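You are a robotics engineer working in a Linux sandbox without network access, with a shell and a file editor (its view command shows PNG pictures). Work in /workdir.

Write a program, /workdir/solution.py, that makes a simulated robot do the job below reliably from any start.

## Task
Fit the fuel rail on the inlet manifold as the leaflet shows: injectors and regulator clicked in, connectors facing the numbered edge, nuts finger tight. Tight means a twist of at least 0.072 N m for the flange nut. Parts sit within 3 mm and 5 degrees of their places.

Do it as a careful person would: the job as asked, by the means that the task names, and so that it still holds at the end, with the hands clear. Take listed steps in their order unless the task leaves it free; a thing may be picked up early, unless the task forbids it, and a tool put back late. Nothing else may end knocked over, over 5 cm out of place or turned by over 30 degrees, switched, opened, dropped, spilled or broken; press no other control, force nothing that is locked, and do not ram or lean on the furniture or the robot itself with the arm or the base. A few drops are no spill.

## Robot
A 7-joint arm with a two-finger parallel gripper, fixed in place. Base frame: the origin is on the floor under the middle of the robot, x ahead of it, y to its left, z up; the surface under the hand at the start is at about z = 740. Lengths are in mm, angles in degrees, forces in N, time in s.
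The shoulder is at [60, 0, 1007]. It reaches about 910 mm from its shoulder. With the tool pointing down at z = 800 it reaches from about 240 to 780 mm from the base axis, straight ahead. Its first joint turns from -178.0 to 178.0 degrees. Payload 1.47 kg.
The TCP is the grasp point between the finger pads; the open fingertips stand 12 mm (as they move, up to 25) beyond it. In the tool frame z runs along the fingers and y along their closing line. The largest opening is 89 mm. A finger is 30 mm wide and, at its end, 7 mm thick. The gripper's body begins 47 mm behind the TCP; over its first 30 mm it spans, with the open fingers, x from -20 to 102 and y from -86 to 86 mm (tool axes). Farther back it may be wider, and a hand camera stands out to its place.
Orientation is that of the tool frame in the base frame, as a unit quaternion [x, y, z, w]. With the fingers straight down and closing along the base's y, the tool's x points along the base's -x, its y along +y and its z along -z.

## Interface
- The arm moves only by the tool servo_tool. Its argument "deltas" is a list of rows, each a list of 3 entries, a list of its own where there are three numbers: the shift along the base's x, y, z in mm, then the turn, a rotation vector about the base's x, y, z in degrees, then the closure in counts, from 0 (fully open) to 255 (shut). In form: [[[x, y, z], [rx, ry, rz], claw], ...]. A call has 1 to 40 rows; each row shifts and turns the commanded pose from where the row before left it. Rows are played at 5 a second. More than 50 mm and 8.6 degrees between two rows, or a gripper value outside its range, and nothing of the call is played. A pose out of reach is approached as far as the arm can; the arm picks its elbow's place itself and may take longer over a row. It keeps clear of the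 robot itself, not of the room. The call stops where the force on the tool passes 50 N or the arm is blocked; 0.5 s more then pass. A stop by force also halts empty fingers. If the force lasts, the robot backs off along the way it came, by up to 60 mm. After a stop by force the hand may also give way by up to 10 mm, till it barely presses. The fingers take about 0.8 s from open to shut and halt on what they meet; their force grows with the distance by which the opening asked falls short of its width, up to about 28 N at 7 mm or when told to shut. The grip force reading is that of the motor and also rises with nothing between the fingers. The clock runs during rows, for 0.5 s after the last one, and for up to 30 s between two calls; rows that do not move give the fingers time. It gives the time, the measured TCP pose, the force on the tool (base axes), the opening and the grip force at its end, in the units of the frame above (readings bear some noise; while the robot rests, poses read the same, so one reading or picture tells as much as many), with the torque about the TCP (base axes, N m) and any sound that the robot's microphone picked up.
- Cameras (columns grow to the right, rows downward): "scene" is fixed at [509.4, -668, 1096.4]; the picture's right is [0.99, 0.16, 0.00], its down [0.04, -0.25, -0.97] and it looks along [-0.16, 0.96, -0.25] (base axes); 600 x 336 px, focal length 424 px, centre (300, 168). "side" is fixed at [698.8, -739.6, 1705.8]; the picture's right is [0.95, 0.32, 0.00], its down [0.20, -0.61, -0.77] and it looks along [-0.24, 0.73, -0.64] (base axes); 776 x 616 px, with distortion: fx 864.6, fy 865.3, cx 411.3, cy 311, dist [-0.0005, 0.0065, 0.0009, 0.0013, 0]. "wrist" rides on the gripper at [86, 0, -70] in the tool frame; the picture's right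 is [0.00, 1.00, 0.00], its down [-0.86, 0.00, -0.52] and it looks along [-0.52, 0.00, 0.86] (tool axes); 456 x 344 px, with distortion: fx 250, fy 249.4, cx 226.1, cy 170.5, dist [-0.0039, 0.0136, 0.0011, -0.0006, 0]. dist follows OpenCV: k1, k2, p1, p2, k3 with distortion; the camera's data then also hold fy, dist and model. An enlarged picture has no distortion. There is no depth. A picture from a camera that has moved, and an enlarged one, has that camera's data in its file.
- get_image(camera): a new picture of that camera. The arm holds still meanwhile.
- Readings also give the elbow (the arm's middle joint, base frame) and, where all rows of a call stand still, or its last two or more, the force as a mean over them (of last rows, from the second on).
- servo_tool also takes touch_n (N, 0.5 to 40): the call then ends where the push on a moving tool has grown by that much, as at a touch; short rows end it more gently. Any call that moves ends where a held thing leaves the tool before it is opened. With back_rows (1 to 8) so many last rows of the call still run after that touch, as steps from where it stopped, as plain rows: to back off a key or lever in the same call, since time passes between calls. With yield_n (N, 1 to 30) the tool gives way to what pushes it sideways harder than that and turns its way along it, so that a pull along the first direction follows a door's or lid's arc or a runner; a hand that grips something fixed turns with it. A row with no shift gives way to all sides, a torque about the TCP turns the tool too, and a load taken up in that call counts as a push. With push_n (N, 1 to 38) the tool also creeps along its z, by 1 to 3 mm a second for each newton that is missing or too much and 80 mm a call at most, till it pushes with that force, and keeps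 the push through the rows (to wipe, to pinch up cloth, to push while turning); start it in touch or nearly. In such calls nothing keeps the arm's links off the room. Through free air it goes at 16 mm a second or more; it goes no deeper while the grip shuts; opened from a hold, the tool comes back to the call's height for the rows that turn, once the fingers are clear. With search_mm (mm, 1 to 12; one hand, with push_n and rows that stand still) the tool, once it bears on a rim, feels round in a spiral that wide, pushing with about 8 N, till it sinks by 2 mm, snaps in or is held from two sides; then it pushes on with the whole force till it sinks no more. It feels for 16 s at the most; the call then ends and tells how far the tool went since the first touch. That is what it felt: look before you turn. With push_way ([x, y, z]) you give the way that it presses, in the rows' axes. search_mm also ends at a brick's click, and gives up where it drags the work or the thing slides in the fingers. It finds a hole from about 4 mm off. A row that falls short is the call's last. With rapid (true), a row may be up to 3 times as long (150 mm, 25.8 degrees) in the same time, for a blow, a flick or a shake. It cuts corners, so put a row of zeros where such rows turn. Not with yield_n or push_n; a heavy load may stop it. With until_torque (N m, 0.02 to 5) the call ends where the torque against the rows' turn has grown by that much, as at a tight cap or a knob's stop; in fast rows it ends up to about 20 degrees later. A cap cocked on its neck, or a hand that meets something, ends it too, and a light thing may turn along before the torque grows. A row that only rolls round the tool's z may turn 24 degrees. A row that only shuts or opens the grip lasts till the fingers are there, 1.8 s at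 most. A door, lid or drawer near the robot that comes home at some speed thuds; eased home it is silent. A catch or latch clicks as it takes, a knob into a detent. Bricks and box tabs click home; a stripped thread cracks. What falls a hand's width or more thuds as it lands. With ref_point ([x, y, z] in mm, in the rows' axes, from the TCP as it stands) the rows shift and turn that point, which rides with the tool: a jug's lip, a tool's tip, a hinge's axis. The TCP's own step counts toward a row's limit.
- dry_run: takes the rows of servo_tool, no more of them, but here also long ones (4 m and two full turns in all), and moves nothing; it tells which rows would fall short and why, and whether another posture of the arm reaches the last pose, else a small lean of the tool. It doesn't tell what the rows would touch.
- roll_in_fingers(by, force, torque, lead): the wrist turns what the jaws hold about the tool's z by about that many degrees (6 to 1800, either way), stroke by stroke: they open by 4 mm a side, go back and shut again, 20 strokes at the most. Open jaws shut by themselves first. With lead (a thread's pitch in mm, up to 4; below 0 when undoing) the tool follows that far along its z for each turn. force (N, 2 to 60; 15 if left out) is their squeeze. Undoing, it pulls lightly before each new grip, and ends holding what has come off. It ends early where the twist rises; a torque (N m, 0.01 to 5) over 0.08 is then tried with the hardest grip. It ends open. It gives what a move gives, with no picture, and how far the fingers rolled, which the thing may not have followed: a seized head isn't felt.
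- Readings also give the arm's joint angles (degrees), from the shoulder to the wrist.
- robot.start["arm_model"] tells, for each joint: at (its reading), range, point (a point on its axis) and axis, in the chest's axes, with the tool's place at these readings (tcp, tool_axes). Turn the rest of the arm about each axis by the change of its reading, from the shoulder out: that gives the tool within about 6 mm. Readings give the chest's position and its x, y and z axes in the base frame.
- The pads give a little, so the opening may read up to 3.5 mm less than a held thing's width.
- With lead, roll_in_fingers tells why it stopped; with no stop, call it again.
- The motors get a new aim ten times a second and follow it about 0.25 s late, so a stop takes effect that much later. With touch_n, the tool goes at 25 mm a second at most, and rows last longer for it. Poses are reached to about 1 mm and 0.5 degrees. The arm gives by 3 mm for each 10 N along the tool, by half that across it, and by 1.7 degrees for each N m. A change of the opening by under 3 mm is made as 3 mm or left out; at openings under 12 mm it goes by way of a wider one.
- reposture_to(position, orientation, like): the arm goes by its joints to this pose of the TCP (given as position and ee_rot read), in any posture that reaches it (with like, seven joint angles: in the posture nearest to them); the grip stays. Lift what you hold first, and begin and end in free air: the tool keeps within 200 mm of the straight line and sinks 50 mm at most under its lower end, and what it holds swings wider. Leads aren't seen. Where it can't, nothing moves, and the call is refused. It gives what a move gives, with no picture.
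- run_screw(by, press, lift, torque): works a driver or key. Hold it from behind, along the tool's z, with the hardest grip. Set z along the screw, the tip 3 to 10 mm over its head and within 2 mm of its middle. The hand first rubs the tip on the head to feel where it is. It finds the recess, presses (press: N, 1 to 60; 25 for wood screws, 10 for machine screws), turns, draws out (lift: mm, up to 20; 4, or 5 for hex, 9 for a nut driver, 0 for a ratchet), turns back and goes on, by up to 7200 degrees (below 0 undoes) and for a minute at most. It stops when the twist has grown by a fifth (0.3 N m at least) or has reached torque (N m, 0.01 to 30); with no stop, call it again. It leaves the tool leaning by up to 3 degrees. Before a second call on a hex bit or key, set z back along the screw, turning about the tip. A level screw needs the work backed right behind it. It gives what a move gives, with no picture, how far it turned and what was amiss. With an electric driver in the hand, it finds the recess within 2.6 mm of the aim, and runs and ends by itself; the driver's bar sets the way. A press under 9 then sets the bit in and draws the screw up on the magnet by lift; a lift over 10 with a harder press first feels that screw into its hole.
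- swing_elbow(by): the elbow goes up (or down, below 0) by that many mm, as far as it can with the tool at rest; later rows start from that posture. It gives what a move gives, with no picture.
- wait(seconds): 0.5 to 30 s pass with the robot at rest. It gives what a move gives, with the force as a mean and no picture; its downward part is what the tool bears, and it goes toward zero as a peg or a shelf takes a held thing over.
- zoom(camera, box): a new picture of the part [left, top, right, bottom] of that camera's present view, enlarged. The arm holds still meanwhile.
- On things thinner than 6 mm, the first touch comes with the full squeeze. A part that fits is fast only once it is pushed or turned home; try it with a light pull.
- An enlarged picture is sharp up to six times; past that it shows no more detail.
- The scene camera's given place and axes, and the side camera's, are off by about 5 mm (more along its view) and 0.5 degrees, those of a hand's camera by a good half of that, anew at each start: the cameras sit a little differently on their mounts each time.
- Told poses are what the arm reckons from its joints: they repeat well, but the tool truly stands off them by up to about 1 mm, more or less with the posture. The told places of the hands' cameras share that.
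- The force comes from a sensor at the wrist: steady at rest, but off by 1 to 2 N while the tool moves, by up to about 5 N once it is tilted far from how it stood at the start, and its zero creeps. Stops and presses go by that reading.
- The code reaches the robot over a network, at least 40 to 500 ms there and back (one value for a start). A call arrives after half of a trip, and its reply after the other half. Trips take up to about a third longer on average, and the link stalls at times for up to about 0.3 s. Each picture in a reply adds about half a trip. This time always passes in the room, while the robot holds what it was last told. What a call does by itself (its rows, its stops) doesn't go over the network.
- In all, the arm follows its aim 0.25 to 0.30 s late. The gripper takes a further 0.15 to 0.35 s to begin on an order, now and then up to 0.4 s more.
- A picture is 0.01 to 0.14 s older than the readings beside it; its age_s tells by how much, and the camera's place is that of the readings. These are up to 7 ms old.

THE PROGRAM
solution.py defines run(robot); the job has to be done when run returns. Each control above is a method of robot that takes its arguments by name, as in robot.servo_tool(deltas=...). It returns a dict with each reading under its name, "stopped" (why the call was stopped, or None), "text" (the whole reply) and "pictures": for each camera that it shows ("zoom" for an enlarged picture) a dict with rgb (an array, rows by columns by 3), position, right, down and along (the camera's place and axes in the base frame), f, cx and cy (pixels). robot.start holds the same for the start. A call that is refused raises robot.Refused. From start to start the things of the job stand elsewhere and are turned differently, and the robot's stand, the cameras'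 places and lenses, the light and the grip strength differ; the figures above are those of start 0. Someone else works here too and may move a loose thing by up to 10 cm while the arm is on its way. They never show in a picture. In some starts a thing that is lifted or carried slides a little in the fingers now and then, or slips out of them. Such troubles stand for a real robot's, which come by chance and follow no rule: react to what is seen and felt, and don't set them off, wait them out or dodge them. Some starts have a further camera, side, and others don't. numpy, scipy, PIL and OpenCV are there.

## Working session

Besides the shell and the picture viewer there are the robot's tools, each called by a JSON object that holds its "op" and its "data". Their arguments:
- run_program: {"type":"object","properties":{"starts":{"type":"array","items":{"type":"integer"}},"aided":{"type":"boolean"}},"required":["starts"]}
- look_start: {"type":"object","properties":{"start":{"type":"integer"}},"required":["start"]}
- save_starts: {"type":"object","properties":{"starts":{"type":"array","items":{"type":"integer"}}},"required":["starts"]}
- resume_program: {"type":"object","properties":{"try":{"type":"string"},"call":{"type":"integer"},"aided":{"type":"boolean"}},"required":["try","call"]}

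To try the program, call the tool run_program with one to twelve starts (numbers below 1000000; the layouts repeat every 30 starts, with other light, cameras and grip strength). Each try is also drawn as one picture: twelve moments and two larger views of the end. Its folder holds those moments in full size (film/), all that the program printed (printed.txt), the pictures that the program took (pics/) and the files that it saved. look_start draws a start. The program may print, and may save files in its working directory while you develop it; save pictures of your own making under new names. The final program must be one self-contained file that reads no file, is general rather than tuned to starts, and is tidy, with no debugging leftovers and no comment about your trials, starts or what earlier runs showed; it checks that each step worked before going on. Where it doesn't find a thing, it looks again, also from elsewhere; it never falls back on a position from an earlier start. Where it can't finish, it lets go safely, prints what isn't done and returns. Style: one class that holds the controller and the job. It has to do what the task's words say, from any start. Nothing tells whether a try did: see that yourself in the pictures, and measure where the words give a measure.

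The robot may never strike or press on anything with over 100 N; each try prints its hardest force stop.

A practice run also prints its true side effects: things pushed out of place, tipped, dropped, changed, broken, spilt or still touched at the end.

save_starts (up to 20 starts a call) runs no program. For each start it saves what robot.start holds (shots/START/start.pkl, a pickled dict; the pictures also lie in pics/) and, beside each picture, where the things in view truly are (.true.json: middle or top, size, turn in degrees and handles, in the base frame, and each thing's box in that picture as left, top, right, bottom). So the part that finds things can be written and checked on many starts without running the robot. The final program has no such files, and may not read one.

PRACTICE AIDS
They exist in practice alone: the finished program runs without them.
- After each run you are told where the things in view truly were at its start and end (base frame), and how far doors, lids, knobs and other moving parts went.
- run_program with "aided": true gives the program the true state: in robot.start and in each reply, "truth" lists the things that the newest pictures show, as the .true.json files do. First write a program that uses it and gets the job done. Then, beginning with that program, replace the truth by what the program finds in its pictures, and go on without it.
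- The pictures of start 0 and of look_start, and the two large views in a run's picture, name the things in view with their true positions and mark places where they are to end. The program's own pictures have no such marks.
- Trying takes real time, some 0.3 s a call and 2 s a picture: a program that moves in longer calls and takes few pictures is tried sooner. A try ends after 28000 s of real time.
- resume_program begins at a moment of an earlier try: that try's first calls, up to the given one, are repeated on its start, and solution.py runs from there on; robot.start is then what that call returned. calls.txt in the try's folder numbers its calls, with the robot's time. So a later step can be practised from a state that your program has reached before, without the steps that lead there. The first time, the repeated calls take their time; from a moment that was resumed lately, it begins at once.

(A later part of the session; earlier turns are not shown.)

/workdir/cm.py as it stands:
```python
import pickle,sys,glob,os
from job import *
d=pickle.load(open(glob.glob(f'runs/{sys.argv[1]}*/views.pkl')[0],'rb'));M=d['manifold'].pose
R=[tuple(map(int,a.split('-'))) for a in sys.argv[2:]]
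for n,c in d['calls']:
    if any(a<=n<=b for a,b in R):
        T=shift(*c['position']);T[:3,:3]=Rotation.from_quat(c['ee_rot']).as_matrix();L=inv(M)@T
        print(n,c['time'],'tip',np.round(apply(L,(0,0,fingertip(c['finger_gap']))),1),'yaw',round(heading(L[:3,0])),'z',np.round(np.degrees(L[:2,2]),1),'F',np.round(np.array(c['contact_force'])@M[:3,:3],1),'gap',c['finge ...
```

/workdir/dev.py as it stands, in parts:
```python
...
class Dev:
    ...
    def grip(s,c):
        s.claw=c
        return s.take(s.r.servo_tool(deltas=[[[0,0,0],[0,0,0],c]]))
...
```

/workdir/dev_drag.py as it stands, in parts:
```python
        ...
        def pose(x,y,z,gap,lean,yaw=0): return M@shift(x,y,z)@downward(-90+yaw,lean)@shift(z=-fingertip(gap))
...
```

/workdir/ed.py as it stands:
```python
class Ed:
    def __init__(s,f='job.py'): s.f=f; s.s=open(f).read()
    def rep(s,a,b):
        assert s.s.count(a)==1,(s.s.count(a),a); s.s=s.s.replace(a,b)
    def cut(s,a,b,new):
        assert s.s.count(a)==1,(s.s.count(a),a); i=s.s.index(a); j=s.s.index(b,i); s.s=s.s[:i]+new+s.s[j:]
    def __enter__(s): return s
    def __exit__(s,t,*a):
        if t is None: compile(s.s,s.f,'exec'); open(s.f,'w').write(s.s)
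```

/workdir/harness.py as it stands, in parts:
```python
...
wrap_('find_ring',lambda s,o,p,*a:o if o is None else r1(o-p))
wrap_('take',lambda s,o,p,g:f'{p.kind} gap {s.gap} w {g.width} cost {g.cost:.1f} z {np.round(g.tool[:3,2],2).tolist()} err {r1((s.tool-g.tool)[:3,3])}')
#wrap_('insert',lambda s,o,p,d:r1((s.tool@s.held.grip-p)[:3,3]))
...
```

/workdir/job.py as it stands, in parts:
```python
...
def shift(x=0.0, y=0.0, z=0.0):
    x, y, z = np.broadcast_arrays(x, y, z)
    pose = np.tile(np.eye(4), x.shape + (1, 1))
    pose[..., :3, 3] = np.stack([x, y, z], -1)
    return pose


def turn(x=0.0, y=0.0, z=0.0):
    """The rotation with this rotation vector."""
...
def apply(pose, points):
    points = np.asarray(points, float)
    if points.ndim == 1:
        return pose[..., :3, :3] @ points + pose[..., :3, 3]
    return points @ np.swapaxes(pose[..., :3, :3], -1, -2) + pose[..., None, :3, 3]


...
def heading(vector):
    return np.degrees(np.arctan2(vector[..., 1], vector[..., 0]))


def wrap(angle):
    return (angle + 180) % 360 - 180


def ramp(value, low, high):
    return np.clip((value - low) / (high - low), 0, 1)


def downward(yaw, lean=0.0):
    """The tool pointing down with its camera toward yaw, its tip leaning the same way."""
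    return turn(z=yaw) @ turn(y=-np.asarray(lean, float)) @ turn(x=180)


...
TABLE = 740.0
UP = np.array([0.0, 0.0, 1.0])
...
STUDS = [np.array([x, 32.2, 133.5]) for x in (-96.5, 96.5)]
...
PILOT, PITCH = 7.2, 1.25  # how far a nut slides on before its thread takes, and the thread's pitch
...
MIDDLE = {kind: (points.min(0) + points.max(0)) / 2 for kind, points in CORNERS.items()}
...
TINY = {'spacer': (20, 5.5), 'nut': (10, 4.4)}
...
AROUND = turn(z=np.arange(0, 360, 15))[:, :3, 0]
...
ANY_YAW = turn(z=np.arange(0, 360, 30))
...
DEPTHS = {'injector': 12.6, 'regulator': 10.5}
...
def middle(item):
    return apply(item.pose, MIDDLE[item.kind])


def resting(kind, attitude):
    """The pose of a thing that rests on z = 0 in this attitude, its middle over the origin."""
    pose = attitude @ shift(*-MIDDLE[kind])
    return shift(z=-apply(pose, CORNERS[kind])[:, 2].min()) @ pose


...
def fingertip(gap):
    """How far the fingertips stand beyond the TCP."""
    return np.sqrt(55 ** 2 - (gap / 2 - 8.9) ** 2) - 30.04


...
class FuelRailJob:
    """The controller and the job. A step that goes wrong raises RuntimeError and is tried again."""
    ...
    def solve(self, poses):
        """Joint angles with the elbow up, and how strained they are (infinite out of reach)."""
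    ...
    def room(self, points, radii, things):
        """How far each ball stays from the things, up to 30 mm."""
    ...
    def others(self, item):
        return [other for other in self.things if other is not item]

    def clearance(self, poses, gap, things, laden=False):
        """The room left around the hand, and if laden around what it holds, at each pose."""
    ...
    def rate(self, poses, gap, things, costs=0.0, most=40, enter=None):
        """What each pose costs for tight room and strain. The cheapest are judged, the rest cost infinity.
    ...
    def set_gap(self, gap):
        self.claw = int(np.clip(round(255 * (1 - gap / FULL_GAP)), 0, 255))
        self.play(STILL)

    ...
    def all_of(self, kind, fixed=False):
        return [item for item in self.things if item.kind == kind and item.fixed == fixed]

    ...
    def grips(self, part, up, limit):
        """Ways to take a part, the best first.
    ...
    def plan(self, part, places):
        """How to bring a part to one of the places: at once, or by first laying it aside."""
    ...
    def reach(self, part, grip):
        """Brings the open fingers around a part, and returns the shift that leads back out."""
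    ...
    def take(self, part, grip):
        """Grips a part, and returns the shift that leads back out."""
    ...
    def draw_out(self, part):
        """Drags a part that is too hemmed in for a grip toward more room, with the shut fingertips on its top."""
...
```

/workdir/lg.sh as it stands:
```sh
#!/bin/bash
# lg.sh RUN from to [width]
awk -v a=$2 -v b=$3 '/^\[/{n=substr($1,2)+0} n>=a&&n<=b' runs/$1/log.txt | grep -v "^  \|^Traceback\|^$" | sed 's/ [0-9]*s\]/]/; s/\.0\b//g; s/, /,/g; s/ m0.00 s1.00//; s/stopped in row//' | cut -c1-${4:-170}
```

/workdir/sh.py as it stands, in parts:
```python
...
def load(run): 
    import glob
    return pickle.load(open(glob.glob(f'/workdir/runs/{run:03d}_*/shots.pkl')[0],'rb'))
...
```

```bash
cd /workdir && cp job.py job_v10a.py && cat > e3.py <<'EOF'
from ed import Ed
with Ed() as e:
    e.rep("""    'spacer': [((0, 0, 13), AROUND, 19, 0)],
    'nut': [((0, 0, 7), AROUND, 13.8, 0), ((0, 0, 8.2), AROUND, 13.8, 6), ((0, 0, 1), AROUND, 16.4, 10)],
""","""    'spacer': [((0, 0, 13), AROUND, 19, 0), ((0, 0, 10), [Z, -Z], 20, 8)],
    'nut': [((0, 0, 7), AROUND, 13.8, 0), ((0, 0, 8.2), AROUND, 13.8, 6), ((0, 0, 1), AROUND, 16.4, 10),
            ((0, 0, 5), [Z, -Z], 10, 8)],
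""")
    e.rep("""        gains = self.clearance(ends, 0, others) - self.rate(ends, 0, others)
""","""        gains = self.room(ends[:, :3, 3] + 45 * UP, 25, others) - self.rate(ends, 0, others) / 2
""")
EOF
python3 e3.py && cat > t_draw2.py <<'EOF'
import pickle,sys,time
from job import *
class Stop(Exception): pass
class T(FuelRailJob):
    def spread(s,g):
        import sys; L=sys._getframe(1).f_locals; M=s.manifold.pose; i=L['costs'].argmin()
        e=L['ends'][L['gains'].argmax()]
        print('  drag lean',L['lean'][i],'across',L['across'][i],apply(inv(M)@L['start']@L['tip'],(0,0,0)).round(),'->',apply(inv(M)@e@L['tip'],(0,0,0)).round(),end=' ');raise Stop
J=T.__new__(T); J.__dict__.update(pickle.load(open('runs/054_start169/state_478.pkl','rb')))
M=J.manifold.pose;part,=J.all_of('nut')
for x,y in [(87,153),(87,162),(87,172),(87,182)]:
  for yaw in range(0,180,30):
    part.pose=M@shift(x,y,6.6)@turn(z=yaw)@turn(y=90)@shift(z=-5);t=time.time()
    p=J.plan(part,shift(*apply(M,STUDS[1])-PILOT*UP)@ANY_YAW)
    print((x,y,yaw),'plan',p and (round(p.cost),p.aside,round(p.grip.cost),p.grip.width,round(apply(p.place,MIDDLE['nut'])[2]-TABLE),p.place[2,2].round(2)),end=' ')
    if not p:
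        try: J.draw_out(part)
        except Stop: pass
    print(round(time.time()-t,1))
EOF
python3 t_draw2.py
```

```text
(87, 153, 0) plan (70, True, 71, 10, 48, np.float64(0.97)) 0.3
(87, 153, 30) plan None   drag lean 2 across -12 [ 87. 165.  14.] -> [101. 179.  14.] 0.9
(87, 153, 60) plan None   drag lean 2 across -12 [ 87. 165.  14.] -> [101. 179.  14.] 0.8
(87, 153, 90) plan (72, True, 65, 13.8, 73, np.float64(0.97)) 0.4
(87, 153, 120) plan None   drag lean 2 across -12 [ 87. 165.  14.] -> [101. 179.  14.] 1.0
(87, 153, 150) plan None   drag lean 2 across -12 [ 87. 165.  14.] -> [101. 179.  14.] 0.9
(87, 162, 0) plan (67, True, 59, 10, 48, np.float64(0.97)) 0.3
(87, 162, 30) plan None   drag lean 0 across -6 [ 87. 168.  15.] -> [104. 178.  15.] 0.9
(87, 162, 60) plan None   drag lean 0 across -6 [ 87. 168.  15.] -> [104. 178.  15.] 0.8
(87, 162, 90) plan (69, True, 51, 13.8, 77, np.float64(0.97)) 0.5
(87, 162, 120) plan None   drag lean 0 across -6 [ 87. 168.  15.] -> [104. 178.  15.] 0.9
(87, 162, 150) plan None   drag lean 0 across -6 [ 87. 168.  15.] -> [104. 178.  15.] 0.9
(87, 172, 0) plan (67, True, 56, 10, 48, np.float64(0.97)) 0.3
(87, 172, 30) plan None   drag lean 0 across -4 [ 86. 176.  15.] -> [106. 176.  15.] 0.9
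(87, 172, 60) plan None   drag lean 0 across -4 [ 86. 176.  15.] -> [106. 176.  15.] 1.0
(87, 172, 90) plan (70, True, 53, 13.8, 86, np.float64(0.97)) 0.5
(87, 172, 120) plan None   drag lean 0 across -4 [ 86. 176.  15.] -> [106. 176.  15.] 1.0
(87, 172, 150) plan None   drag lean 0 across -4 [ 86. 176.  15.] -> [106. 176.  15.] 0.8
(87, 182, 0) plan (68, True, 59, 10, 48, np.float64(0.97)) 0.3
(87, 182, 30) plan None   drag lean 0 across 6 [ 89. 176.  15.] -> [109. 176.  15.] 0.8
(87, 182, 60) plan None   drag lean 0 across 6 [ 89. 176.  15.] -> [109. 176.  15.] 0.8
(87, 182, 90) plan (71, True, 50, 13.8, 97, np.float64(0.97)) 0.5
(87, 182, 120) plan None   drag lean 0 across 6 [ 89. 176.  15.] -> [109. 176.  15.] 0.8
(87, 182, 150) plan None   drag lean 0 across 6 [ 89. 176.  15.] -> [109. 176.  15.] 0.8
```

```bash
cd /workdir && python3 cm.py 054 490-497 503-512; ls runs | tail -12; python3 cm.py 049 380-420 2>/dev/null | head -30; cat dev_drag.py
```

```text
491 1265.8 tip [ 22.6 110.7 149. ] yaw 82 z [ 0.1 -0.1] F [ 0.2 -0.1  0. ] gap 0.0 J347 [10, 75, 9]    
492 1273.4 tip [ 90.7 160.9  50.5] yaw -90 z [ 0.1 -4. ] F [ 0.1  0.1 -0.4] gap 0.0 J347 [-18, 40, 167]    
493 1280.2 tip [ 91.2 160.7   9.8] yaw -90 z [ 0.1 -4. ] F [ 0.1 -0.1  0.4] gap 0.0 J347 [-17, 43, 167]   stopped in row 30: the force on  
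494 1282.9 tip [ 91.3 161.2   9.6] yaw -90 z [ 0.2 -3.9] F [-0.1 -0.1  3.9] gap 0.0 J347 [-17, 43, 167]    
495 1287.9 tip [ 76.8 174.    0. ] yaw -90 z [-0.1 -0.2] F [-0.   0.3  1.3] gap 0.0 J347 [-17, 49, 167]    
496 1290.7 tip [ 77.3 173.5  41.8] yaw -90 z [ 0.  -0.3] F [ 0.1 -0.1 -0.2] gap 0.0 J347 [-18, 47, 168]    
497 1295.1 tip [ 77.2 173.5  53.9] yaw -90 z [ 0.  -0.3] F [ 0.1 -0.1 -0.2] gap 88.8 J347 [-18, 47, 168]    
504 1313.5 tip [ 61.4  77.4 133.2] yaw 128 z [-9.1 11.6] F [-0.4  0.8  0.6] gap 0.0 J347 [9, 102, -55]    
505 1322.5 tip [ 84.4 162.2 131.8] yaw -90 z [-0.1 -0.6] F [ 0.1  0.1 -0.2] gap 0.0 J347 [-29, 43, 164]    
506 1324.2 tip [ 84.5 159.6  54.1] yaw -90 z [-0.  -4.2] F [ 0.1  0.1 -0.2] gap 0.0 J347 [-28, 40, 165]    
507 1325.7 tip [ 84.6 159.8  54.5] yaw -90 z [ 0.  -4.1] F [ 0.1  0.3 -0.3] gap 0.0 J347 [-28, 40, 165]    
508 1332.5 tip [ 84.6 160.7  12.8] yaw -90 z [-0.  -4.2] F [-0.1  0.1  0.5] gap 0.0 J347 [-27, 42, 164]   stopped in row 31: the force on  
509 1335.3 tip [ 84.7 161.2  12.8] yaw -90 z [ 0.  -4.1] F [-0.1 -0.6  3.9] gap 0.0 J347 [-27, 42, 164]    
510 1340.3 tip [ 70.9 173.3   5.8] yaw -90 z [ 0.2 -0.3] F [-0.1  0.3 -0.1] gap 0.0 J347 [-27, 49, 164]    
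511 1343.0 tip [ 70.5 173.5  48.4] yaw -90 z [ 0.2 -0.3] F [-0.1  0.2 -0.1] gap 0.0 J347 [-27, 47, 165]    
512 1345.2 tip [ 70.3 173.5  60.5] yaw -90 z [ 0.2 -0.3] F [-0.1  0.3 -0.2] gap 88.8 J347 [-27, 47, 165]    
046_start171
046_start172
046_start173
047_start166
047_start169
048_start12
049_start169
050_start169
051_start169
052_start166
053_start169
054_start169
380 896.2 tip [ 51.4 -23.8 160.8] yaw 80 z [ 0.3 -0. ] F [0.1 0.1 0.2] gap 88.4 J347 [9, 114, 5]    
381 898.8 tip [ 19.5 109.7 160.3] yaw 82 z [-0.2 -0.1] F [-0.5 -0.1 -0.1] gap 88.4 J347 [10, 75, 9]    
383 901.1 tip [146.6  91.9 161.2] yaw 82 z [-0.2 -0.1] F [-0.3 -0.1 -0. ] gap 88.4 J347 [8, 75, -3]    
385 903.5 tip [146.1  92.1 149.1] yaw 82 z [-0.2 -0.1] F [-0.2 -0.1 -0. ] gap 0.0 J347 [8, 75, -3]    
386 911.8 tip [ 91.7 157.2  56. ] yaw -90 z [-0.1 -4.2] F [-0.2  0.1 -0. ] gap 0.0 J347 [-18, 42, 167]    
387 914.2 tip [ 91.8 157.3  19.8] yaw -90 z [-0.1 -4.2] F [-0.1  0.2  0.2] gap 0.0 J347 [-18, 44, 167]    
388 917.5 tip [ 91.8 158.    9.9] yaw -90 z [-0.1 -4.2] F [0.2 2.1 0.3] gap 0.0 J347 [-18, 44, 166]   stopped in row 13: the force on  
389 921.3 tip [ 91.  170.5   9.8] yaw -90 z [ 0.2 -3.9] F [ 0.2 -0.9  2.6] gap 0.0 J347 [-17, 27, 168]    
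390 924.2 tip [ 92.1 168.5  53.5] yaw -90 z [-0.1 -2. ] F [-0.1  0.3  0.2] gap 0.0 J347 [-18, 42, 166]    
391 926.2 tip [ 92.2 168.9  65.8] yaw -90 z [-0.1 -2. ] F [-0.2  0.1  0.2] gap 88.8 J347 [-18, 42, 166]    
392 933.6 tip [ 22.4 110.5 161.1] yaw 81 z [0.3 0.1] F [-0.   0.1  0.3] gap 88.8 J347 [6, 75, 8]    
394 936.1 tip [149.3  91.1 160.4] yaw 82 z [-0.3 -0.1] F [-0.1  0.2  0.1] gap 88.8 J347 [4, 75, -5]    
import sys; sys.path.insert(0,'/workdir')
from harness import *
def run(robot):
    J=make(robot,'047_start169/state_378.pkl')
    def go():
        M=J.manifold.pose
        def nut():
            T=J.robot.truth; T=T['things'] if isinstance(T,dict) else T
            t=min((t for t in T if t['name']=='flange nut'),key=lambda t:norm(np.array(t['centre'])-[606,406,745]))
            return r1(apply(inv(M),t['centre'])),t['yaw'],t['tilt']
        def pose(x,y,z,gap,lean,yaw=0): return M@shift(x,y,z)@downward(-90+yaw,lean)@shift(z=-fingertip(gap))
        def say(w): J.log(w,r1(apply(inv(M)@J.tool,(0,0,fingertip(J.gap)))),r1(np.array(J.reply['contact_force'])@M[:3,:3]),J.reply['stopped'],[k for k in J.reply if 'reach' in k])
        part=min(J.all_of('nut'),key=lambda t:norm(middle(t)-[606,406,745]))
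        J.examine(part); c=apply(inv(M),middle(part)); J.log(nut())
        J.spread(0); lean=4; y=c[1]+13
        J.travel(pose(c[0],y,55,0,lean))
        J.follow([pose(c[0],y,20,0,lean)],step=8,touch_n=4); say('above')
        J.follow([pose(c[0],y,4,0,lean)],step=1,touch_n=2); say('touch')
        d=M[:3,1]
        J.play([(d,0*UP)]*14+STILL,push_n=3,push_way=[0,0,-1]); say('dragged')
        J.follow([pose(c[0],y+10,55,0,2)],step=5,touch_n=10); say('up')
        J.examine(part); J.log(nut())
    guard(J,go)
```

```bash
cd /workdir && cat > t_draw3.py <<'EOF'
import pickle,sys,time
from job import *
J=FuelRailJob.__new__(FuelRailJob); J.__dict__.update(pickle.load(open('runs/054_start169/state_478.pkl','rb')))
M=J.manifold.pose;part,=J.all_of('nut');J.things=[t for t in J.things if t.kind!='spacer' or t.fixed]
for kind in ('nut','spacer'):
 part.kind=kind
 for x,y in [(556,69),(420,30),(700,60)]:
  for tilt,yaws in ((90,range(0,360,45)),(180,[0])):
   out=[]
   for yaw in yaws:
    part.pose=shift(x,y,TABLE)@turn(z=yaw)@resting(kind,turn(y=tilt));t=time.time()
    p=J.plan(part,shift(*apply(M,STUDS[1])-PILOT*UP)@ANY_YAW)
    out.append(p and (round(p.cost),int(p.aside),round(p.grip.cost),p.grip.width,round(apply(p.place,MIDDLE[kind])[2]-TABLE),float(p.place[2,2].round(2))))
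   print(kind,(x,y),tilt,*out)
EOF
python3 t_draw3.py
```

```text
nut (556, 69) 90 (51, 1, 16, 13.8, 20, 1.0) (51, 1, 16, 13.8, 20, 1.0) (52, 1, 17, 13.8, 23, 1.0) (51, 1, 20, 13.8, 15, 1.0) (60, 1, 41, 13.8, 25, 0.99) (52, 1, 24, 13.8, 15, 1.0) (50, 1, 17, 13.8, 15, 1.0) (50, 1, 17, 13.8, 15, 1.0)
nut (556, 69) 180 (74, 1, 90, 16.4, 43, 0.45)
nut (420, 30) 90 (51, 1, 16, 13.8, 20, 1.0) (51, 1, 16, 13.8, 20, 1.0) (50, 1, 18, 13.8, 15, 1.0) (53, 1, 24, 13.8, 20, 1.0) (62, 1, 47, 13.8, 30, 0.99) (54, 1, 26, 13.8, 20, 1.0) (50, 1, 18, 13.8, 15, 1.0) (51, 1, 16, 13.8, 20, 1.0)
nut (420, 30) 180 (78, 1, 79, 16.4, 99, 0.68)
nut (700, 60) 90 (55, 1, 14, 13.8, 39, 1.0) (55, 1, 16, 13.8, 35, 1.0) (50, 1, 15, 13.8, 17, 1.0) (51, 1, 18, 13.8, 17, 1.0) (60, 1, 42, 13.8, 19, 0.99) (51, 1, 21, 13.8, 15, 1.0) (50, 1, 14, 13.8, 15, 1.0) (54, 1, 17, 13.8, 24, 1.0)
nut (700, 60) 180 (75, 1, 91, 16.4, 43, 0.45)
spacer (556, 69) 90 (50, 1, 12, 19, 20, 1.0) (49, 1, 12, 19, 19, 1.0) (51, 1, 12, 19, 23, 1.0) (49, 1, 14, 19, 17, 1.0) (57, 1, 28, 19, 25, 1.0) (50, 1, 18, 19, 17, 1.0) (48, 1, 10, 19, 17, 1.0) (49, 1, 10, 19, 17, 1.0)
spacer (556, 69) 180 (72, 1, 82, 19, 43, 0.45)
spacer (420, 30) 90 (50, 1, 12, 19, 20, 1.0) (51, 1, 13, 19, 20, 1.0) (49, 1, 12, 19, 17, 1.0) (51, 1, 19, 19, 19, 1.0) (58, 1, 34, 19, 25, 1.0) (52, 1, 22, 19, 19, 1.0) (49, 1, 12, 19, 17, 1.0) (51, 1, 13, 19, 20, 1.0)
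spacer (420, 30) 180 (72, 1, 82, 19, 43, 0.45)
spacer (700, 60) 90 (54, 1, 11, 19, 39, 1.0) (54, 1, 17, 19, 24, 1.0) (49, 1, 10, 19, 17, 1.0) (49, 1, 12, 19, 19, 1.0) (57, 1, 28, 19, 25, 1.0) (50, 1, 15, 19, 17, 1.0) (48, 1, 8, 19, 17, 1.0) (53, 1, 12, 19, 24, 1.0)
spacer (700, 60) 180 (73, 1, 82, 19, 43, 0.45)
```

```bash
cd /workdir && cat > e4.py <<'EOF'
from ed import Ed
with Ed() as e:
    e.rep("""        if part.kind in DEPTHS:
            costs += 15 * ramp(abs(abs(wrap(heading(places""","""        if part.kind != 'rail' and abs(attitude[2, 2]) < 0.7:
            costs += 15 * ramp(abs(abs(wrap(heading(places""")
    e.rep('''"""How to lay aside an injector that can only be taken askew, so that the closing fingers turn it."""
        centre, plans = middle(part), []
        for yaw in (20, -20):
''','''"""How to lay aside a lying part that can only be taken askew, so that the closing fingers turn it."""
        centre, plans = middle(part), []
        for yaw in (20, -20, 40, -40) if part.kind in TINY else (20, -20):
''')
    e.rep("""                plan.part, plan.place = part, plan.place @ inv(turned.pose) @ part.pose
""","""                plan.part, plan.place, plan.cost = part, plan.place @ inv(turned.pose) @ part.pose, plan.cost + abs(yaw) / 5
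""")
    e.rep("""            options.append((grip.cost + (fall - 10) * (2 if part.kind == 'rail' else 0.5), grip, attitude, hold))
""","""            if part.kind == 'rail' or fall < 46:
                options.append((grip.cost + (fall - 10) * (2 if part.kind == 'rail' else 0.5), grip, attitude, hold))
""")
    e.rep("""        if not plan and not detour and part.kind == 'injector':
""","""        if not plan and not detour and (part.kind == 'injector' or (fallen and part.kind in TINY)):
""")
    e.rep("""    def take(self, part, grip):
        \"\"\"Grips a part, and returns the shift that leads back out.\"\"\"
        out = self.reach(part, grip)
        self.set_gap(0)
        if abs(self.gap - grip.width) > 3:
""","""    def take(self, part, grip, leeway=3):
        \"\"\"Grips a part, and returns the shift that leads back out.\"\"\"
        out = self.reach(part, grip)
        self.set_gap(0)
        if abs(self.gap - grip.width) > leeway:
""")
    e.rep("""        out = self.take(plan.part, plan.grip)
""","""        out = self.take(plan.part, plan.grip, 8.5 if plan.aside and plan.part.kind in TINY else 3)
""")
EOF
python3 e4.py && python3 t_draw2.py && python3 t_draw3.py | grep 180
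```

```text
(87, 153, 0) plan (70, True, 71, 10, 48, np.float64(0.97)) 0.4
(87, 153, 30) plan None   drag lean 2 across -12 [ 87. 165.  14.] -> [101. 179.  14.] 1.8
(87, 153, 60) plan None   drag lean 2 across -12 [ 87. 165.  14.] -> [101. 179.  14.] 1.6
(87, 153, 90) plan (71, True, 44, 13.8, 8, np.float64(-0.0)) 0.8
(87, 153, 120) plan None   drag lean 2 across -12 [ 87. 165.  14.] -> [101. 179.  14.] 1.6
(87, 153, 150) plan None   drag lean 2 across -12 [ 87. 165.  14.] -> [101. 179.  14.] 1.5
(87, 162, 0) plan (67, True, 59, 10, 48, np.float64(0.97)) 0.3
(87, 162, 30) plan None   drag lean 0 across -6 [ 87. 168.  15.] -> [104. 178.  15.] 1.8
(87, 162, 60) plan None   drag lean 0 across -6 [ 87. 168.  15.] -> [104. 178.  15.] 1.7
(87, 162, 90) plan (64, True, 30, 13.8, 8, np.float64(-0.0)) 1.1
(87, 162, 120) plan None   drag lean 0 across -6 [ 87. 168.  15.] -> [104. 178.  15.] 1.8
(87, 162, 150) plan None   drag lean 0 across -6 [ 87. 168.  15.] -> [104. 178.  15.] 1.7
(87, 172, 0) plan (67, True, 56, 10, 48, np.float64(0.97)) 0.3
(87, 172, 30) plan None   drag lean 0 across -4 [ 86. 176.  15.] -> [106. 176.  15.] 1.7
(87, 172, 60) plan None   drag lean 0 across -4 [ 86. 176.  15.] -> [106. 176.  15.] 1.9
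(87, 172, 90) plan (65, True, 32, 13.8, 8, np.float64(-0.0)) 1.0
(87, 172, 120) plan None   drag lean 0 across -4 [ 86. 176.  15.] -> [106. 176.  15.] 1.6
(87, 172, 150) plan None   drag lean 0 across -4 [ 86. 176.  15.] -> [106. 176.  15.] 1.3
(87, 182, 0) plan (68, True, 59, 10, 48, np.float64(0.97)) 0.3
(87, 182, 30) plan None   drag lean 0 across 6 [ 89. 176.  15.] -> [109. 176.  15.] 1.3
(87, 182, 60) plan None   drag lean 0 across 6 [ 89. 176.  15.] -> [109. 176.  15.] 1.3
(87, 182, 90) plan (63, True, 29, 13.8, 8, np.float64(-0.0)) 0.9
(87, 182, 120) plan None   drag lean 0 across 6 [ 89. 176.  15.] -> [109. 176.  15.] 1.3
(87, 182, 150) plan None   drag lean 0 across 6 [ 89. 176.  15.] -> [109. 176.  15.] 1.1
nut (556, 69) 180 (74, 1, 90, 16.4, 43, 0.45)
nut (420, 30) 180 (56, 1, 19, 16.4, 5, -1.0)
nut (700, 60) 180 (75, 1, 91, 16.4, 43, 0.45)
spacer (556, 69) 180 (72, 1, 82, 19, 43, 0.45)
spacer (420, 30) 180 (72, 1, 82, 19, 43, 0.45)
spacer (700, 60) 180 (73, 1, 82, 19, 43, 0.45)
```

```bash
cd /workdir && sed -i "s/or fall < 46:/or fall < 42:/" job.py && cat > t_draw4.py <<'EOF'
import pickle,sys,time
from job import *
J=FuelRailJob.__new__(FuelRailJob); J.__dict__.update(pickle.load(open('runs/054_start169/state_478.pkl','rb')))
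M=J.manifold.pose;part,=J.all_of('nut')
print([(t.kind,apply(inv(M),t.pose[:3,3]).round()) for t in J.things if t.kind in('leaflet','regulator','spacer')])
for x,y in [(87,153),(87,162),(87,172),(100,179),(87,182)]:
  out=[]
  for yaw in range(-45,136,5):
    part.pose=M@shift(x,y,6.6)@turn(z=yaw)@turn(y=90)@shift(z=-5)
    g=J.grips(part,UP,61)
    if g: out.append((yaw,round(g[0].cost)))
  print((x,y),out)
EOF
python3 t_draw4.py
```

```text
[('leaflet', array([-69., 189.,   0.])), ('regulator', array([222., 171.,  22.])), ('spacer', array([ -59., -233.,   -0.])), ('spacer', array([-212.,   89.,   -0.])), ('spacer', array([ 603., -233.,   -0.])), ('spacer', array([-96.,  32.,  94.])), ('spacer', array([97., 32., 94.]))]
(87, 153) [(0, 50), (75, 58), (90, 44)]
(87, 162) [(-15, 49), (0, 38), (5, 42), (75, 39), (90, 30), (95, 33)]
(87, 172) [(-15, 57), (0, 35), (5, 42), (75, 46), (90, 32), (95, 32), (100, 46)]
(100, 179) [(-15, 56), (0, 41), (5, 39), (10, 36), (15, 40), (90, 28), (95, 28), (100, 26), (105, 28)]
(87, 182) [(0, 38), (5, 41), (90, 29), (95, 36), (100, 40)]
```

```bash
cd /workdir && cat > e5.py <<'EOF'
from ed import Ed
with Ed() as e:
    e.rep('''        for yaw in (20, -20, 40, -40) if part.kind in TINY else (20, -20):
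''','''        for yaw in range(-45, 46, 5) if part.kind in TINY else (20, -20):
''')
EOF
python3 e5.py && python3 t_draw2.py | cut -c1-120
```

```text
(87, 153, 0) plan (74, True, 50, 10, 8, np.float64(-0.0)) 0.6
(87, 153, 30) plan (80, True, 50, 10, 8, np.float64(-0.0)) 3.7
(87, 153, 60) plan (77, True, 44, 13.8, 8, np.float64(-0.0)) 4.3
(87, 153, 90) plan (71, True, 44, 13.8, 8, np.float64(-0.0)) 0.9
(87, 153, 120) plan (77, True, 44, 13.8, 8, np.float64(-0.0)) 4.2
(87, 153, 150) plan (80, True, 50, 10, 8, np.float64(0.0)) 3.5
(87, 162, 0) plan (68, True, 38, 10, 8, np.float64(-0.0)) 0.5
(87, 162, 30) plan (74, True, 38, 10, 8, np.float64(-0.0)) 3.9
(87, 162, 60) plan (69, True, 28, 13.8, 8, np.float64(-0.0)) 4.3
(87, 162, 90) plan (64, True, 30, 13.8, 8, np.float64(-0.0)) 1.1
(87, 162, 120) plan (69, True, 28, 13.8, 8, np.float64(-0.0)) 4.7
(87, 162, 150) plan (74, True, 38, 10, 8, np.float64(0.0)) 3.4
(87, 172, 0) plan (66, True, 35, 10, 8, np.float64(-0.0)) 0.5
(87, 172, 30) plan (72, True, 35, 10, 8, np.float64(-0.0)) 4.2
(87, 172, 60) plan (70, True, 30, 13.8, 8, np.float64(-0.0)) 4.8
(87, 172, 90) plan (65, True, 32, 13.8, 8, np.float64(-0.0)) 0.9
(87, 172, 120) plan (70, True, 30, 13.8, 8, np.float64(-0.0)) 4.7
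(87, 172, 150) plan (72, True, 35, 10, 8, np.float64(0.0)) 2.9
(87, 182, 0) plan (68, True, 38, 10, 8, np.float64(-0.0)) 0.4
(87, 182, 30) plan (73, True, 37, 10, 8, np.float64(-0.0)) 2.9
(87, 182, 60) plan (69, True, 29, 13.8, 8, np.float64(-0.0)) 3.7
(87, 182, 90) plan (63, True, 29, 13.8, 8, np.float64(-0.0)) 1.0
(87, 182, 120) plan (69, True, 29, 13.8, 8, np.float64(-0.0)) 3.8
(87, 182, 150) plan (73, True, 37, 10, 8, np.float64(0.0)) 3.3
```

```bash
cd /workdir && sed -n 474,482p runs/054_start169/calls.txt | cut -c1-120; ls runs/054_start169/state_*; echo "054_start169 478 8" > res.txt
```

```text
474 1239.2 s servo_tool
475 1241.5 s servo_tool
476 1241.7 s zoom
477 1243.5 s servo_tool
478 1243.7 s zoom
479 1244.8 s servo_tool
480 1248.3 s servo_tool
481 1248.6 s zoom
482 1250.3 s servo_tool
runs/054_start169/state_1032.pkl
runs/054_start169/state_1154.pkl
runs/054_start169/state_1250.pkl
runs/054_start169/state_1289.pkl
runs/054_start169/state_1332.pkl
runs/054_start169/state_1380.pkl
runs/054_start169/state_1462.pkl
runs/054_start169/state_379.pkl
runs/054_start169/state_412.pkl
runs/054_start169/state_478.pkl
runs/054_start169/state_547.pkl
runs/054_start169/state_672.pkl
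runs/054_start169/state_791.pkl
runs/054_start169/state_910.pkl
```

{"op": "resume_program", "data": {"try": "runs/054_start169", "call": 478, "aided": true}}

```text
start 169: the program ran to its end; ended at 1389 s after 46 calls; force stops 0; side effects: rail nut is still touched; picture: runs/055_start169/film.png
truly, at the start (base frame, mm): fuel rail middle [396.0, 230.0, 762.0], turned 145.0 degrees; rail spacer middle [625.0, 23.0, 750.0], turned 154.0 degrees; rail spacer middle [628.0, 148.0, 750.0], turned -146.0 degrees; fuel injector middle [77.0, 523.0, 750.0], turned -90.0 degrees; fuel injector middle [91.0, 665.0, 750.0], turned 118.0 degrees; fuel injector middle [109.0, 430.0, 750.0], turned -65.0 degrees; fuel injector middle [228.0, 503.0, 750.0], turned 65.0 degrees; pressure regulator middle [739.0, 311.0, 761.0], turned -44.0 degrees; flange nut middle [658.0, 214.0, 745.0], turned -103.0 degrees; flange nut middle [606.0, 406.0, 745.0], turned -69.0 degrees
truly, at the end (base frame, mm): fuel rail middle [440.0, 389.0, 850.0], turned -45.0 degrees; rail spacer middle [530.0, 323.0, 843.0], turned -174.0 degrees; rail spacer middle [394.0, 459.0, 843.0], turned -113.0 degrees; fuel injector middle [468.0, 329.0, 806.0], turned -45.0 degrees; fuel injector middle [400.0, 397.0, 806.0], turned -45.0 degrees; fuel injector middle [332.0, 465.0, 806.0], turned -44.0 degrees; fuel injector middle [535.0, 261.0, 806.0], turned -46.0 degrees; pressure regulator middle [739.0, 311.0, 761.0], turned -44.0 degrees; flange nut middle [394.0, 459.0, 864.0], turned -94.0 degrees; flange nut middle [614.0, 409.0, 747.0], turned -75.0 degrees; fuel rail leaflet middle [590.0, 623.0, 873.0], turned -44.0 degrees; regulator block middle [762.0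, 241.0, 751.0], turned -70.0 degrees
 f
    if after: s.log(name,after(s,o,*a))
                         ~~~~~^^^^^^^^
TypeError: <lambda>() takes 4 positional arguments but 5 were given

real 74 calls 524 pics 9 cpu 23
```

```bash
cd /workdir && sed -i "s/wrap_('take',lambda s,o,p,g:/wrap_('take',lambda s,o,p,g,*a:/" harness.py && ./lg.sh 055_start169 0 1400 200; python3 cm.py 055 490-530
```

```text
[479] >> fit_nut [96.5,32.2,133.5]
[484] nut_on None
[486] find_ring [-0.3,0.3,0]
[491] examine True nut@[606,405,745] ax[0,0,1] yaw0 T[0,1,0] y-69 t0
[497] draw_out ([621,404.1,745],[42.6,65,-17.2,44.2,16.4,72.8,165])
[504] examine True nut@[615.8,403.7,746.6] ax[0.91,0.41,0] yaw24 T[0.2,0.3,0.4] y-67 t90
[511] draw_out ([615.4,419.2,746.6],[44,66.2,-17.1,41,16.1,74.5,167.4])
[517] examine True nut@[613.8,408.4,746.6] ax[0.95,0.31,0] yaw18 T[0.2,0.6,-0.6] y-75 t90
[517] choose cost 77.6 aside True
[524] Traceback (most recent call last):
TypeError: <lambda>() takes 4 positional arguments but 5 were given
490 1261.5 tip [ 22.6 109.8 161.4] yaw 82 z [ 0.1 -0.1] F [0.1 0.1 0.2] gap 88.8 J347 [10, 75, 9]    
492 1266.5 tip [ 22.5 110.3 149.1] yaw 82 z [ 0.1 -0.1] F [-0.   0.1  0.1] gap 0.0 J347 [10, 75, 9]    
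493 1274.1 tip [ 92.2 160.1  49.8] yaw -90 z [ 0.5 -4.2] F [ 0.3  0.  -0.9] gap 0.0 J347 [-18, 40, 167]    
494 1280.8 tip [ 92.1 160.6   9.7] yaw -90 z [-0.2 -3.9] F [ 0.  -0.1  0.1] gap 0.0 J347 [-17, 43, 166]   stopped in row 30: the force on  
495 1283.5 tip [ 92.  161.2   9.4] yaw -90 z [-0.4 -3.9] F [ 0.1 -0.2  5. ] gap 0.0 J347 [-17, 42, 166]    
496 1288.5 tip [106.2 173.6   0.3] yaw -90 z [-0.1 -0.1] F [0.3 0.3 1.1] gap 0.0 J347 [-17, 46, 165]    
497 1291.3 tip [106.4 173.6  42.1] yaw -90 z [-0.2 -0.2] F [0.1 0.  0.1] gap 0.0 J347 [-17, 44, 165]    
498 1295.3 tip [106.4 173.5  54.2] yaw -90 z [-0.2 -0.2] F [0.1 0.2 0.1] gap 88.8 J347 [-17, 44, 165]    
499 1304.5 tip [183.5 148.6 232. ] yaw 120 z [-8.4 11.5] F [-0.4  0.6  0.5] gap 88.8 J347 [19, 54, -47]    
500 1306.1 tip [184.2 147.5 145.4] yaw 126 z [-8.5 12. ] F [-0.4  0.8  0.4] gap 88.8 J347 [20, 68, -53]    
502 1308.8 tip [ 84.9  74.  145.4] yaw 126 z [-8.6 12.1] F [-0.4  0.8  0.7] gap 88.8 J347 [24, 102, -49]    
503 1309.9 tip [ 85.   74.2 145.1] yaw 126 z [-8.6 11.9] F [-0.5  0.9  0.6] gap 88.8 J347 [24, 102, -49]    
505 1316.8 tip [ 83.2  76.7 133.3] yaw 126 z [-8.5 11.9] F [-0.4  1.   0.6] gap 0.0 J347 [24, 102, -49]    
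506 1326.1 tip [ 99.  164.2  60.8] yaw -84 z [-0.4 -1.7] F [-0.1  0.4  0.1] gap 0.0 J347 [-17, 45, 160]    
507 1327.2 tip [ 99.5 165.   56.9] yaw -90 z [-0.  -2.2] F [-0.   0.3  0. ] gap 0.0 J347 [-18, 43, 166]    
508 1334.3 tip [ 99.5 165.1  12.8] yaw -90 z [-0.  -2.2] F [-0.1  0.4  0.3] gap 0.0 J347 [-17, 46, 166]   stopped in row 32: the force on  
509 1337.0 tip [ 99.7 165.5  12.7] yaw -90 z [ 0.1 -2.2] F [ 0.2 -0.2  3.7] gap 0.0 J347 [-17, 46, 166]    
510 1342.0 tip [ 85.3 179.9   5.6] yaw -90 z [ 0.1 -0. ] F [ 0.3 -0.4  1. ] gap 0.0 J347 [-17, 43, 167]    
511 1344.8 tip [ 85.3 179.7  47.1] yaw -90 z [ 0.1 -0.1] F [-0.2  0.4 -0.4] gap 0.0 J347 [-17, 41, 167]    
512 1350.8 tip [ 85.4 179.6  59.6] yaw -90 z [ 0.1 -0.1] F [-0.2  0.4 -0.4] gap 88.8 J347 [-17, 41, 167]    
513 1360.2 tip [138.1 119.3 183.4] yaw 95 z [-8.2  9. ] F [-0.4  1.1  0.3] gap 88.8 J347 [-8, 76, -29]    
514 1362.3 tip [170.  156.3 146.1] yaw 127 z [-8.8 11.7] F [-0.2  1.2  0.2] gap 88.8 J347 [-1, 65, -61]    
516 1365.1 tip [ 71.4  81.  147.5] yaw 127 z [-9.3 12. ] F [-0.6  1.1  0.4] gap 88.8 J347 [-1, 100, -58]    
518 1371.3 tip [ 69.6  83.6 136.5] yaw 127 z [-9.3 12. ] F [-0.4  1.   0.4] gap 43.6 J347 [-1, 100, -58]    
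519 1380.2 tip [ 95.9 168.  136. ] yaw -92 z [0.  0.4] F [0.1 0.1 0. ] gap 43.6 J347 [-35, 40, 164]    
520 1381.5 tip [ 95.6 167.4  45.3] yaw -92 z [-0.1  0.4] F [0.1 0.2 0. ] gap 43.6 J347 [-34, 51, 162]    
521 1383.1 tip [ 95.1 167.5  45.4] yaw -92 z [-0.1  0.3] F [-0.   0.4  0. ] gap 43.6 J347 [-6, 52, 171]    
522 1384.8 tip [ 96.2 167.8  27.3] yaw -92 z [0.3 0. ] F [-0.1  0.5  0.1] gap 43.6 J347 [-7, 52, 172]    
523 1387.3 tip [ 95.7 167.5   5.3] yaw -92 z [0.3 0. ] F [0.2 0.2 0. ] gap 43.6 J347 [-6, 53, 171]    
524 1388.9 tip [ 94.9 166.8   3.1] yaw -92 z [-0.1  0.2] F [-0.1  0.4 -0.1] gap 17.2 J347 [-6, 54, 171]    
```

{"op": "resume_program", "data": {"try": "runs/054_start169", "call": 478, "aided": true}}

```text
start 169: the program ran to its end; ended at 2019 s after 254 calls; force stops 0; side effects: none; picture: runs/056_start169/film.png
truly, at the start (base frame, mm): fuel rail middle [396.0, 230.0, 762.0], turned 145.0 degrees; rail spacer middle [625.0, 23.0, 750.0], turned 154.0 degrees; rail spacer middle [628.0, 148.0, 750.0], turned -146.0 degrees; fuel injector middle [77.0, 523.0, 750.0], turned -90.0 degrees; fuel injector middle [91.0, 665.0, 750.0], turned 118.0 degrees; fuel injector middle [109.0, 430.0, 750.0], turned -65.0 degrees; fuel injector middle [228.0, 503.0, 750.0], turned 65.0 degrees; pressure regulator middle [739.0, 311.0, 761.0], turned -44.0 degrees; flange nut middle [658.0, 214.0, 745.0], turned -103.0 degrees; flange nut middle [606.0, 406.0, 745.0], turned -69.0 degrees
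truly, at the end (base frame, mm): fuel rail middle [440.0, 389.0, 850.0], turned -45.0 degrees; rail spacer middle [529.0, 322.0, 843.0], turned -174.0 degrees; rail spacer middle [393.0, 458.0, 843.0], turned -113.0 degrees; fuel injector middle [468.0, 329.0, 806.0], turned -45.0 degrees; fuel injector middle [400.0, 397.0, 806.0], turned -45.0 degrees; fuel injector middle [332.0, 465.0, 806.0], turned -44.0 degrees; fuel injector middle [535.0, 261.0, 806.0], turned -46.0 degrees; pressure regulator middle [558.0, 250.0, 892.0], turned -8.0 degrees; flange nut middle [394.0, 459.0, 864.0], turned -93.0 degrees; flange nut middle [530.0, 323.0, 864.0], turned 116.0 degrees
565 nut is not where it was seen.; left 0
real 447 calls 732 pics 43 cpu 62
```

```bash
cd /workdir && ./lg.sh 056_start169 0 1400 200; python3 cm.py 056 492-497
```

```text
[479] >> fit_nut [96.5,32.2,133.5]
[484] nut_on None
[486] find_ring [-0.2,0.1,0]
[491] examine True nut@[605.9,405,745] ax[0,0,1] yaw0 T[0.1,1,0] y-69 t0
[497] draw_out ([621,404.1,745],[42.5,65.2,-17.1,44.4,16.6,72.4,164.8])
[504] examine True nut@[613,405.7,746.6] ax[0.95,0.31,0] yaw18 T[0,0.3,0.4] y-73 t90
[511] draw_out ([612.5,421.2,746.6],[44.7,65.4,-18,42.6,16.8,73.9,167.3])
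[519] examine True nut@[610.5,410.4,746.6] ax[0.98,0.21,0] yaw12 T[0.5,0.6,-0.6] y-80 t90
[526] draw_out ([626,409.9,746.6],[41.8,66.9,-16.5,39,15.4,75.6,165.9])
[532] examine True nut@[614.7,410.1,745] ax[0,-0,-1] yaw0 T[-3.7,1.9,2] y-79 t91
[532] choose cost 86.4 aside True
[539] take nut gap 13.3 w 16.4 cost 160.8 z [0,-0,-1] err [0.2,0.7,-0.4]
[544] put_down [0.1,0.2,-0.3]
[549] examine True nut@[553.7,70.8,745] ax[0,-0,-1] yaw0 T[0.3,0.2,0] y90 t180
[549] choose cost 75.4 aside True
[554] take nut gap 13.3 w 16.4 cost 90.3 z [-0.65,-0.17,-0.74] err [-0.3,0.2,-0.7]
[559] put_down [0.2,-0.7,-2.6]
[565] examine False nut@[437,184.6,780.3] ax[-0.77,0.45,0.45] yaw0.5 T[-14,29.4,-34.3] y178 t90
[565] Trying again: the nut is not where it was seen.
[587] survey inj1 reg0 reg2 spa154(4) spa129(27) spa269(31) spa129(32)
[587] >> fit_nut [96.5,32.2,133.5]
[592] nut_on None
[594] find_ring [-0.1,0.2,0]
[600] examine True nut@[422.2,213.5,746.6] ax[-0,-1,0] yaw-90 T[0.8,0.5,-0.6] y178 t90
[600] choose cost 51.5 aside True
[606] take nut gap 14.8 w 13.8 cost 20.7 z [0,0.85,-0.53] err [-0.1,0.2,0.3]
[611] put_down [-0.4,0.4,-1.5]
[619] examine True nut@[505.1,112.6,745] ax[0,0,1] yaw0 T[0.9,0.4,0] y115 t0
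[619] choose cost 11.1 aside False
[624] take nut gap 12.7 w 13.8 cost 9.5 z [0,0,-1] err [-0,0.4,0.3]
[635] nut_on [-0.1,0,8.1]
[665]    ! the twist at the wrist rose to the torque asked for None [] [529.9,324.1,884.3] F [0.1,-0.1,0] gap 21.2
[667]    !  3: the torque grew by the amount asked; the c None [] [529.9,324.2,884.3] F [-0.2,-0.2,0] gap 12.7
[669] run_down True
[675] nut_on [-0.4,0.4,1.5]
[675] >> fit_regulator
[677] find_ring [-0.6,1.2,0]
[682] examine True regulator@[738.6,310.1,761] ax[0.72,-0.7,0] yaw45.4 m0.78 s0.82 T[0.4,0.9,-0] y-44 t90
[682] choose cost 50.9 aside True
[687] take regulator gap 41.2 w 42 cost 7.5 z [0.27,-0.26,-0.93] err [-0.1,-0.4,0.3]
[692] put_down [0.5,-0.5,-0.3]
[697] examine True regulator@[549.5,72.3,761] ax[-0.5,-0.86,0] yaw-30.2 m0.00 s0.83 T[0.5,1.7,-1] y150 t90
[697] choose cost 11.5 aside False
[702] take regulator gap 41.6 w 42 cost 10.7 z [0.31,0.71,-0.64] err [-0.8,0.4,0]
[712] standing regulator@[558,249.7,893.2] ax[0,-0,1] yaw165.3 m0.00 s0.88 T[-0,0.3,-0.2] y-7 t0
[717] take regulator gap 42 w 42 cost 0.5 z [-0,0,-1] err [0.4,0.2,0.8]
[719]    !  snap [] [558.6,250.1,904.6] F [-3.2,-2.4,21.1] gap 41.6
[723] click_in True
[728] standing regulator@[558.2,249.9,893.2] ax[0,0,1] yaw161.5 m0.00 s0.85 T[-0.2,0.1,-1.2] y-8 t0
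492 1267.1 tip [ 21.9 110.8 149.4] yaw 82 z [-0.2 -0.2] F [-0.2  0.1 -0.1] gap 0.0 J347 [10, 74, 9]    
493 1274.7 tip [ 92.3 159.9  50.2] yaw -90 z [ 0.4 -4.1] F [ 0.1  0.4 -0.1] gap 0.0 J347 [-18, 40, 167]    
494 1281.7 tip [ 92.  160.6   9.6] yaw -90 z [-0.4 -4.2] F [-0.1  0.2  0.6] gap 0.0 J347 [-17, 41, 167]   stopped in row 31: the force on  
495 1284.4 tip [ 92.  161.2   9.5] yaw -90 z [-0.3 -4.1] F [-0.1 -0.6  4.1] gap 0.0 J347 [-17, 41, 167]    
496 1289.4 tip [105.3 174.1   0.2] yaw -90 z [-0.4 -0.2] F [-0.7 -2.   5.3] gap 0.0 J347 [-17, 45, 165]    
497 1292.2 tip [106.5 173.6  38.5] yaw -90 z [-0.4 -0.2] F [ 0.1  0.1 -0.1] gap 0.0 J347 [-17, 44, 165]    
```

```bash
cd /workdir && cat > t_draw5.py <<'EOF'
import pickle,sys,time
from job import *
class Stop(Exception): pass
class T(FuelRailJob):
    def spread(s,g):
        import sys; L=sys._getframe(1).f_locals; M=s.manifold.pose; i=L['costs'].argmin()
        print('  drag lean',L['lean'][i],'across',L['across'][i],apply(inv(M)@L['start']@L['tip'],(0,0,0)).round(1));raise Stop
J=T.__new__(T); J.__dict__.update(pickle.load(open('runs/054_start169/state_478.pkl','rb')))
M=J.manifold.pose;part,=J.all_of('nut')
part.pose=shift(605.9,405,TABLE);c=apply(inv(M),middle(part));print(c)
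try: J.draw_out(part)
except Stop: pass
oth=J.others(part)
for lean in (0,2,4,5,6,7):
  for across in (12,13,14,15,16,17,18):
    for z in (3.5,):
      tool=M@shift(c[0],c[1]+across,z)@downward(-90,lean)@shift(z=-fingertip(13.8))
      q=J.solve(np.array([tool,shift(z=42)@tool]))[0]
      print(lean,across,'room',J.clearance(tool[None],20.8,oth).round(1),'J4',q[:,3].round(),end=' | ')
  print()
EOF
python3 t_draw5.py | tr -d '[]' | cut -c1-330; for r in 037* 040_start139; do echo $r; grep -n "take nut" runs/$r/log.txt; done
```

```text
 91.91875233 144.43315561   4.85835971
  drag lean 4 across -16  91.9 160.4   8.7
0 12 room -9.2 J4 60. 59. | 0 13 room -8.4 J4 59. 58. | 0 14 room -7.5 J4 59. 58. | 0 15 room -6.7 J4 58. 57. | 0 16 room -5.8 J4 58. 56. | 0 17 room -4.9 J4 57. 56. | 0 18 room -4. J4 56. 55. | 
2 12 room -6.6 J4 54. 53. | 2 13 room -5.7 J4 53. 52. | 2 14 room -4.8 J4 53. 51. | 2 15 room -4. J4 52. 51. | 2 16 room -3.1 J4 51. 50. | 2 17 room -2.2 J4 51. 49. | 2 18 room -1.3 J4 50. 48. | 
4 12 room -3.9 J4 47. 45. | 4 13 room -3. J4 46. 44. | 4 14 room -2.1 J4 45. 43. | 4 15 room -1.3 J4 44. 42. | 4 16 room -0.4 J4 43. 41. | 4 17 room 0.5 J4 42. 40. | 4 18 room 1.5 J4 41. 39. | 
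5 12 room -2.6 J4 42. 40. | 5 13 room -1.7 J4 41. 39. | 5 14 room -0.8 J4 40. 37. | 5 15 room 0.1 J4 39. 36. | 5 16 room 1. J4 38. 34. | 5 17 room 1.9 J4 36. 32. | 5 18 room 2.8 J4 35. 30. | 
6 12 room -1.2 J4 37. 32. | 6 13 room -0.4 J4 35. 30. | 6 14 room 0.5 J4 33. 26. | 6 15 room 1.4 J4 31. 23. | 6 16 room 2.3 J4 28. 23. | 6 17 room 3.3 J4 23. 23. | 6 18 room 4.2 J4 23. 26. | 
7 12 room 0.1 J4 23. 23. | 7 13 room 1. J4 23. 26. | 7 14 room 1.9 J4 23. 28. | 7 15 room 2.8 J4 21. 29. | 7 16 room 3.7 J4 27. 30. | 7 17 room 4.6 J4 29. 30. | 7 18 room 5.5 J4 30. 28. | 
037*
3:[325 681s] take nut gap 14.9 w 13.8 cost 41.2 z [-0.07, -0.07, -0.99] err [0.4, -0.2, 1.1]
14:[375 779s] take nut gap 14.9 w 13.8 cost 6.7 z [0.0, 0.0, -1.0] err [0.3, 0.4, 0.4]
25:[419 1026s] take nut gap 12.7 w 13.8 cost 8.8 z [0.0, 0.0, -1.0] err [0.1, -0.4, 0.1]
040_start139
72:[347 886s] take nut gap 14.8 w 13.8 cost 41.3 z [-0.07, -0.07, -0.99] err [0.1, 0.1, 0.5]
83:[398 1000s] take nut gap 14.8 w 13.8 cost 6.7 z [0.0, 0.0, -1.0] err [-0.5, 0.8, 0.2]
92:[442 1088s] take nut gap 13.2 w 13.8 cost 8.8 z [0.0, 0.0, -1.0] err [-0.5, 0.7, 0.1]
103:[487 1326s] take nut gap 14.8 w 13.8 cost 9.2 z [0.0, 0.0, -1.0] err [-0.3, 0.0, 0.6]
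```

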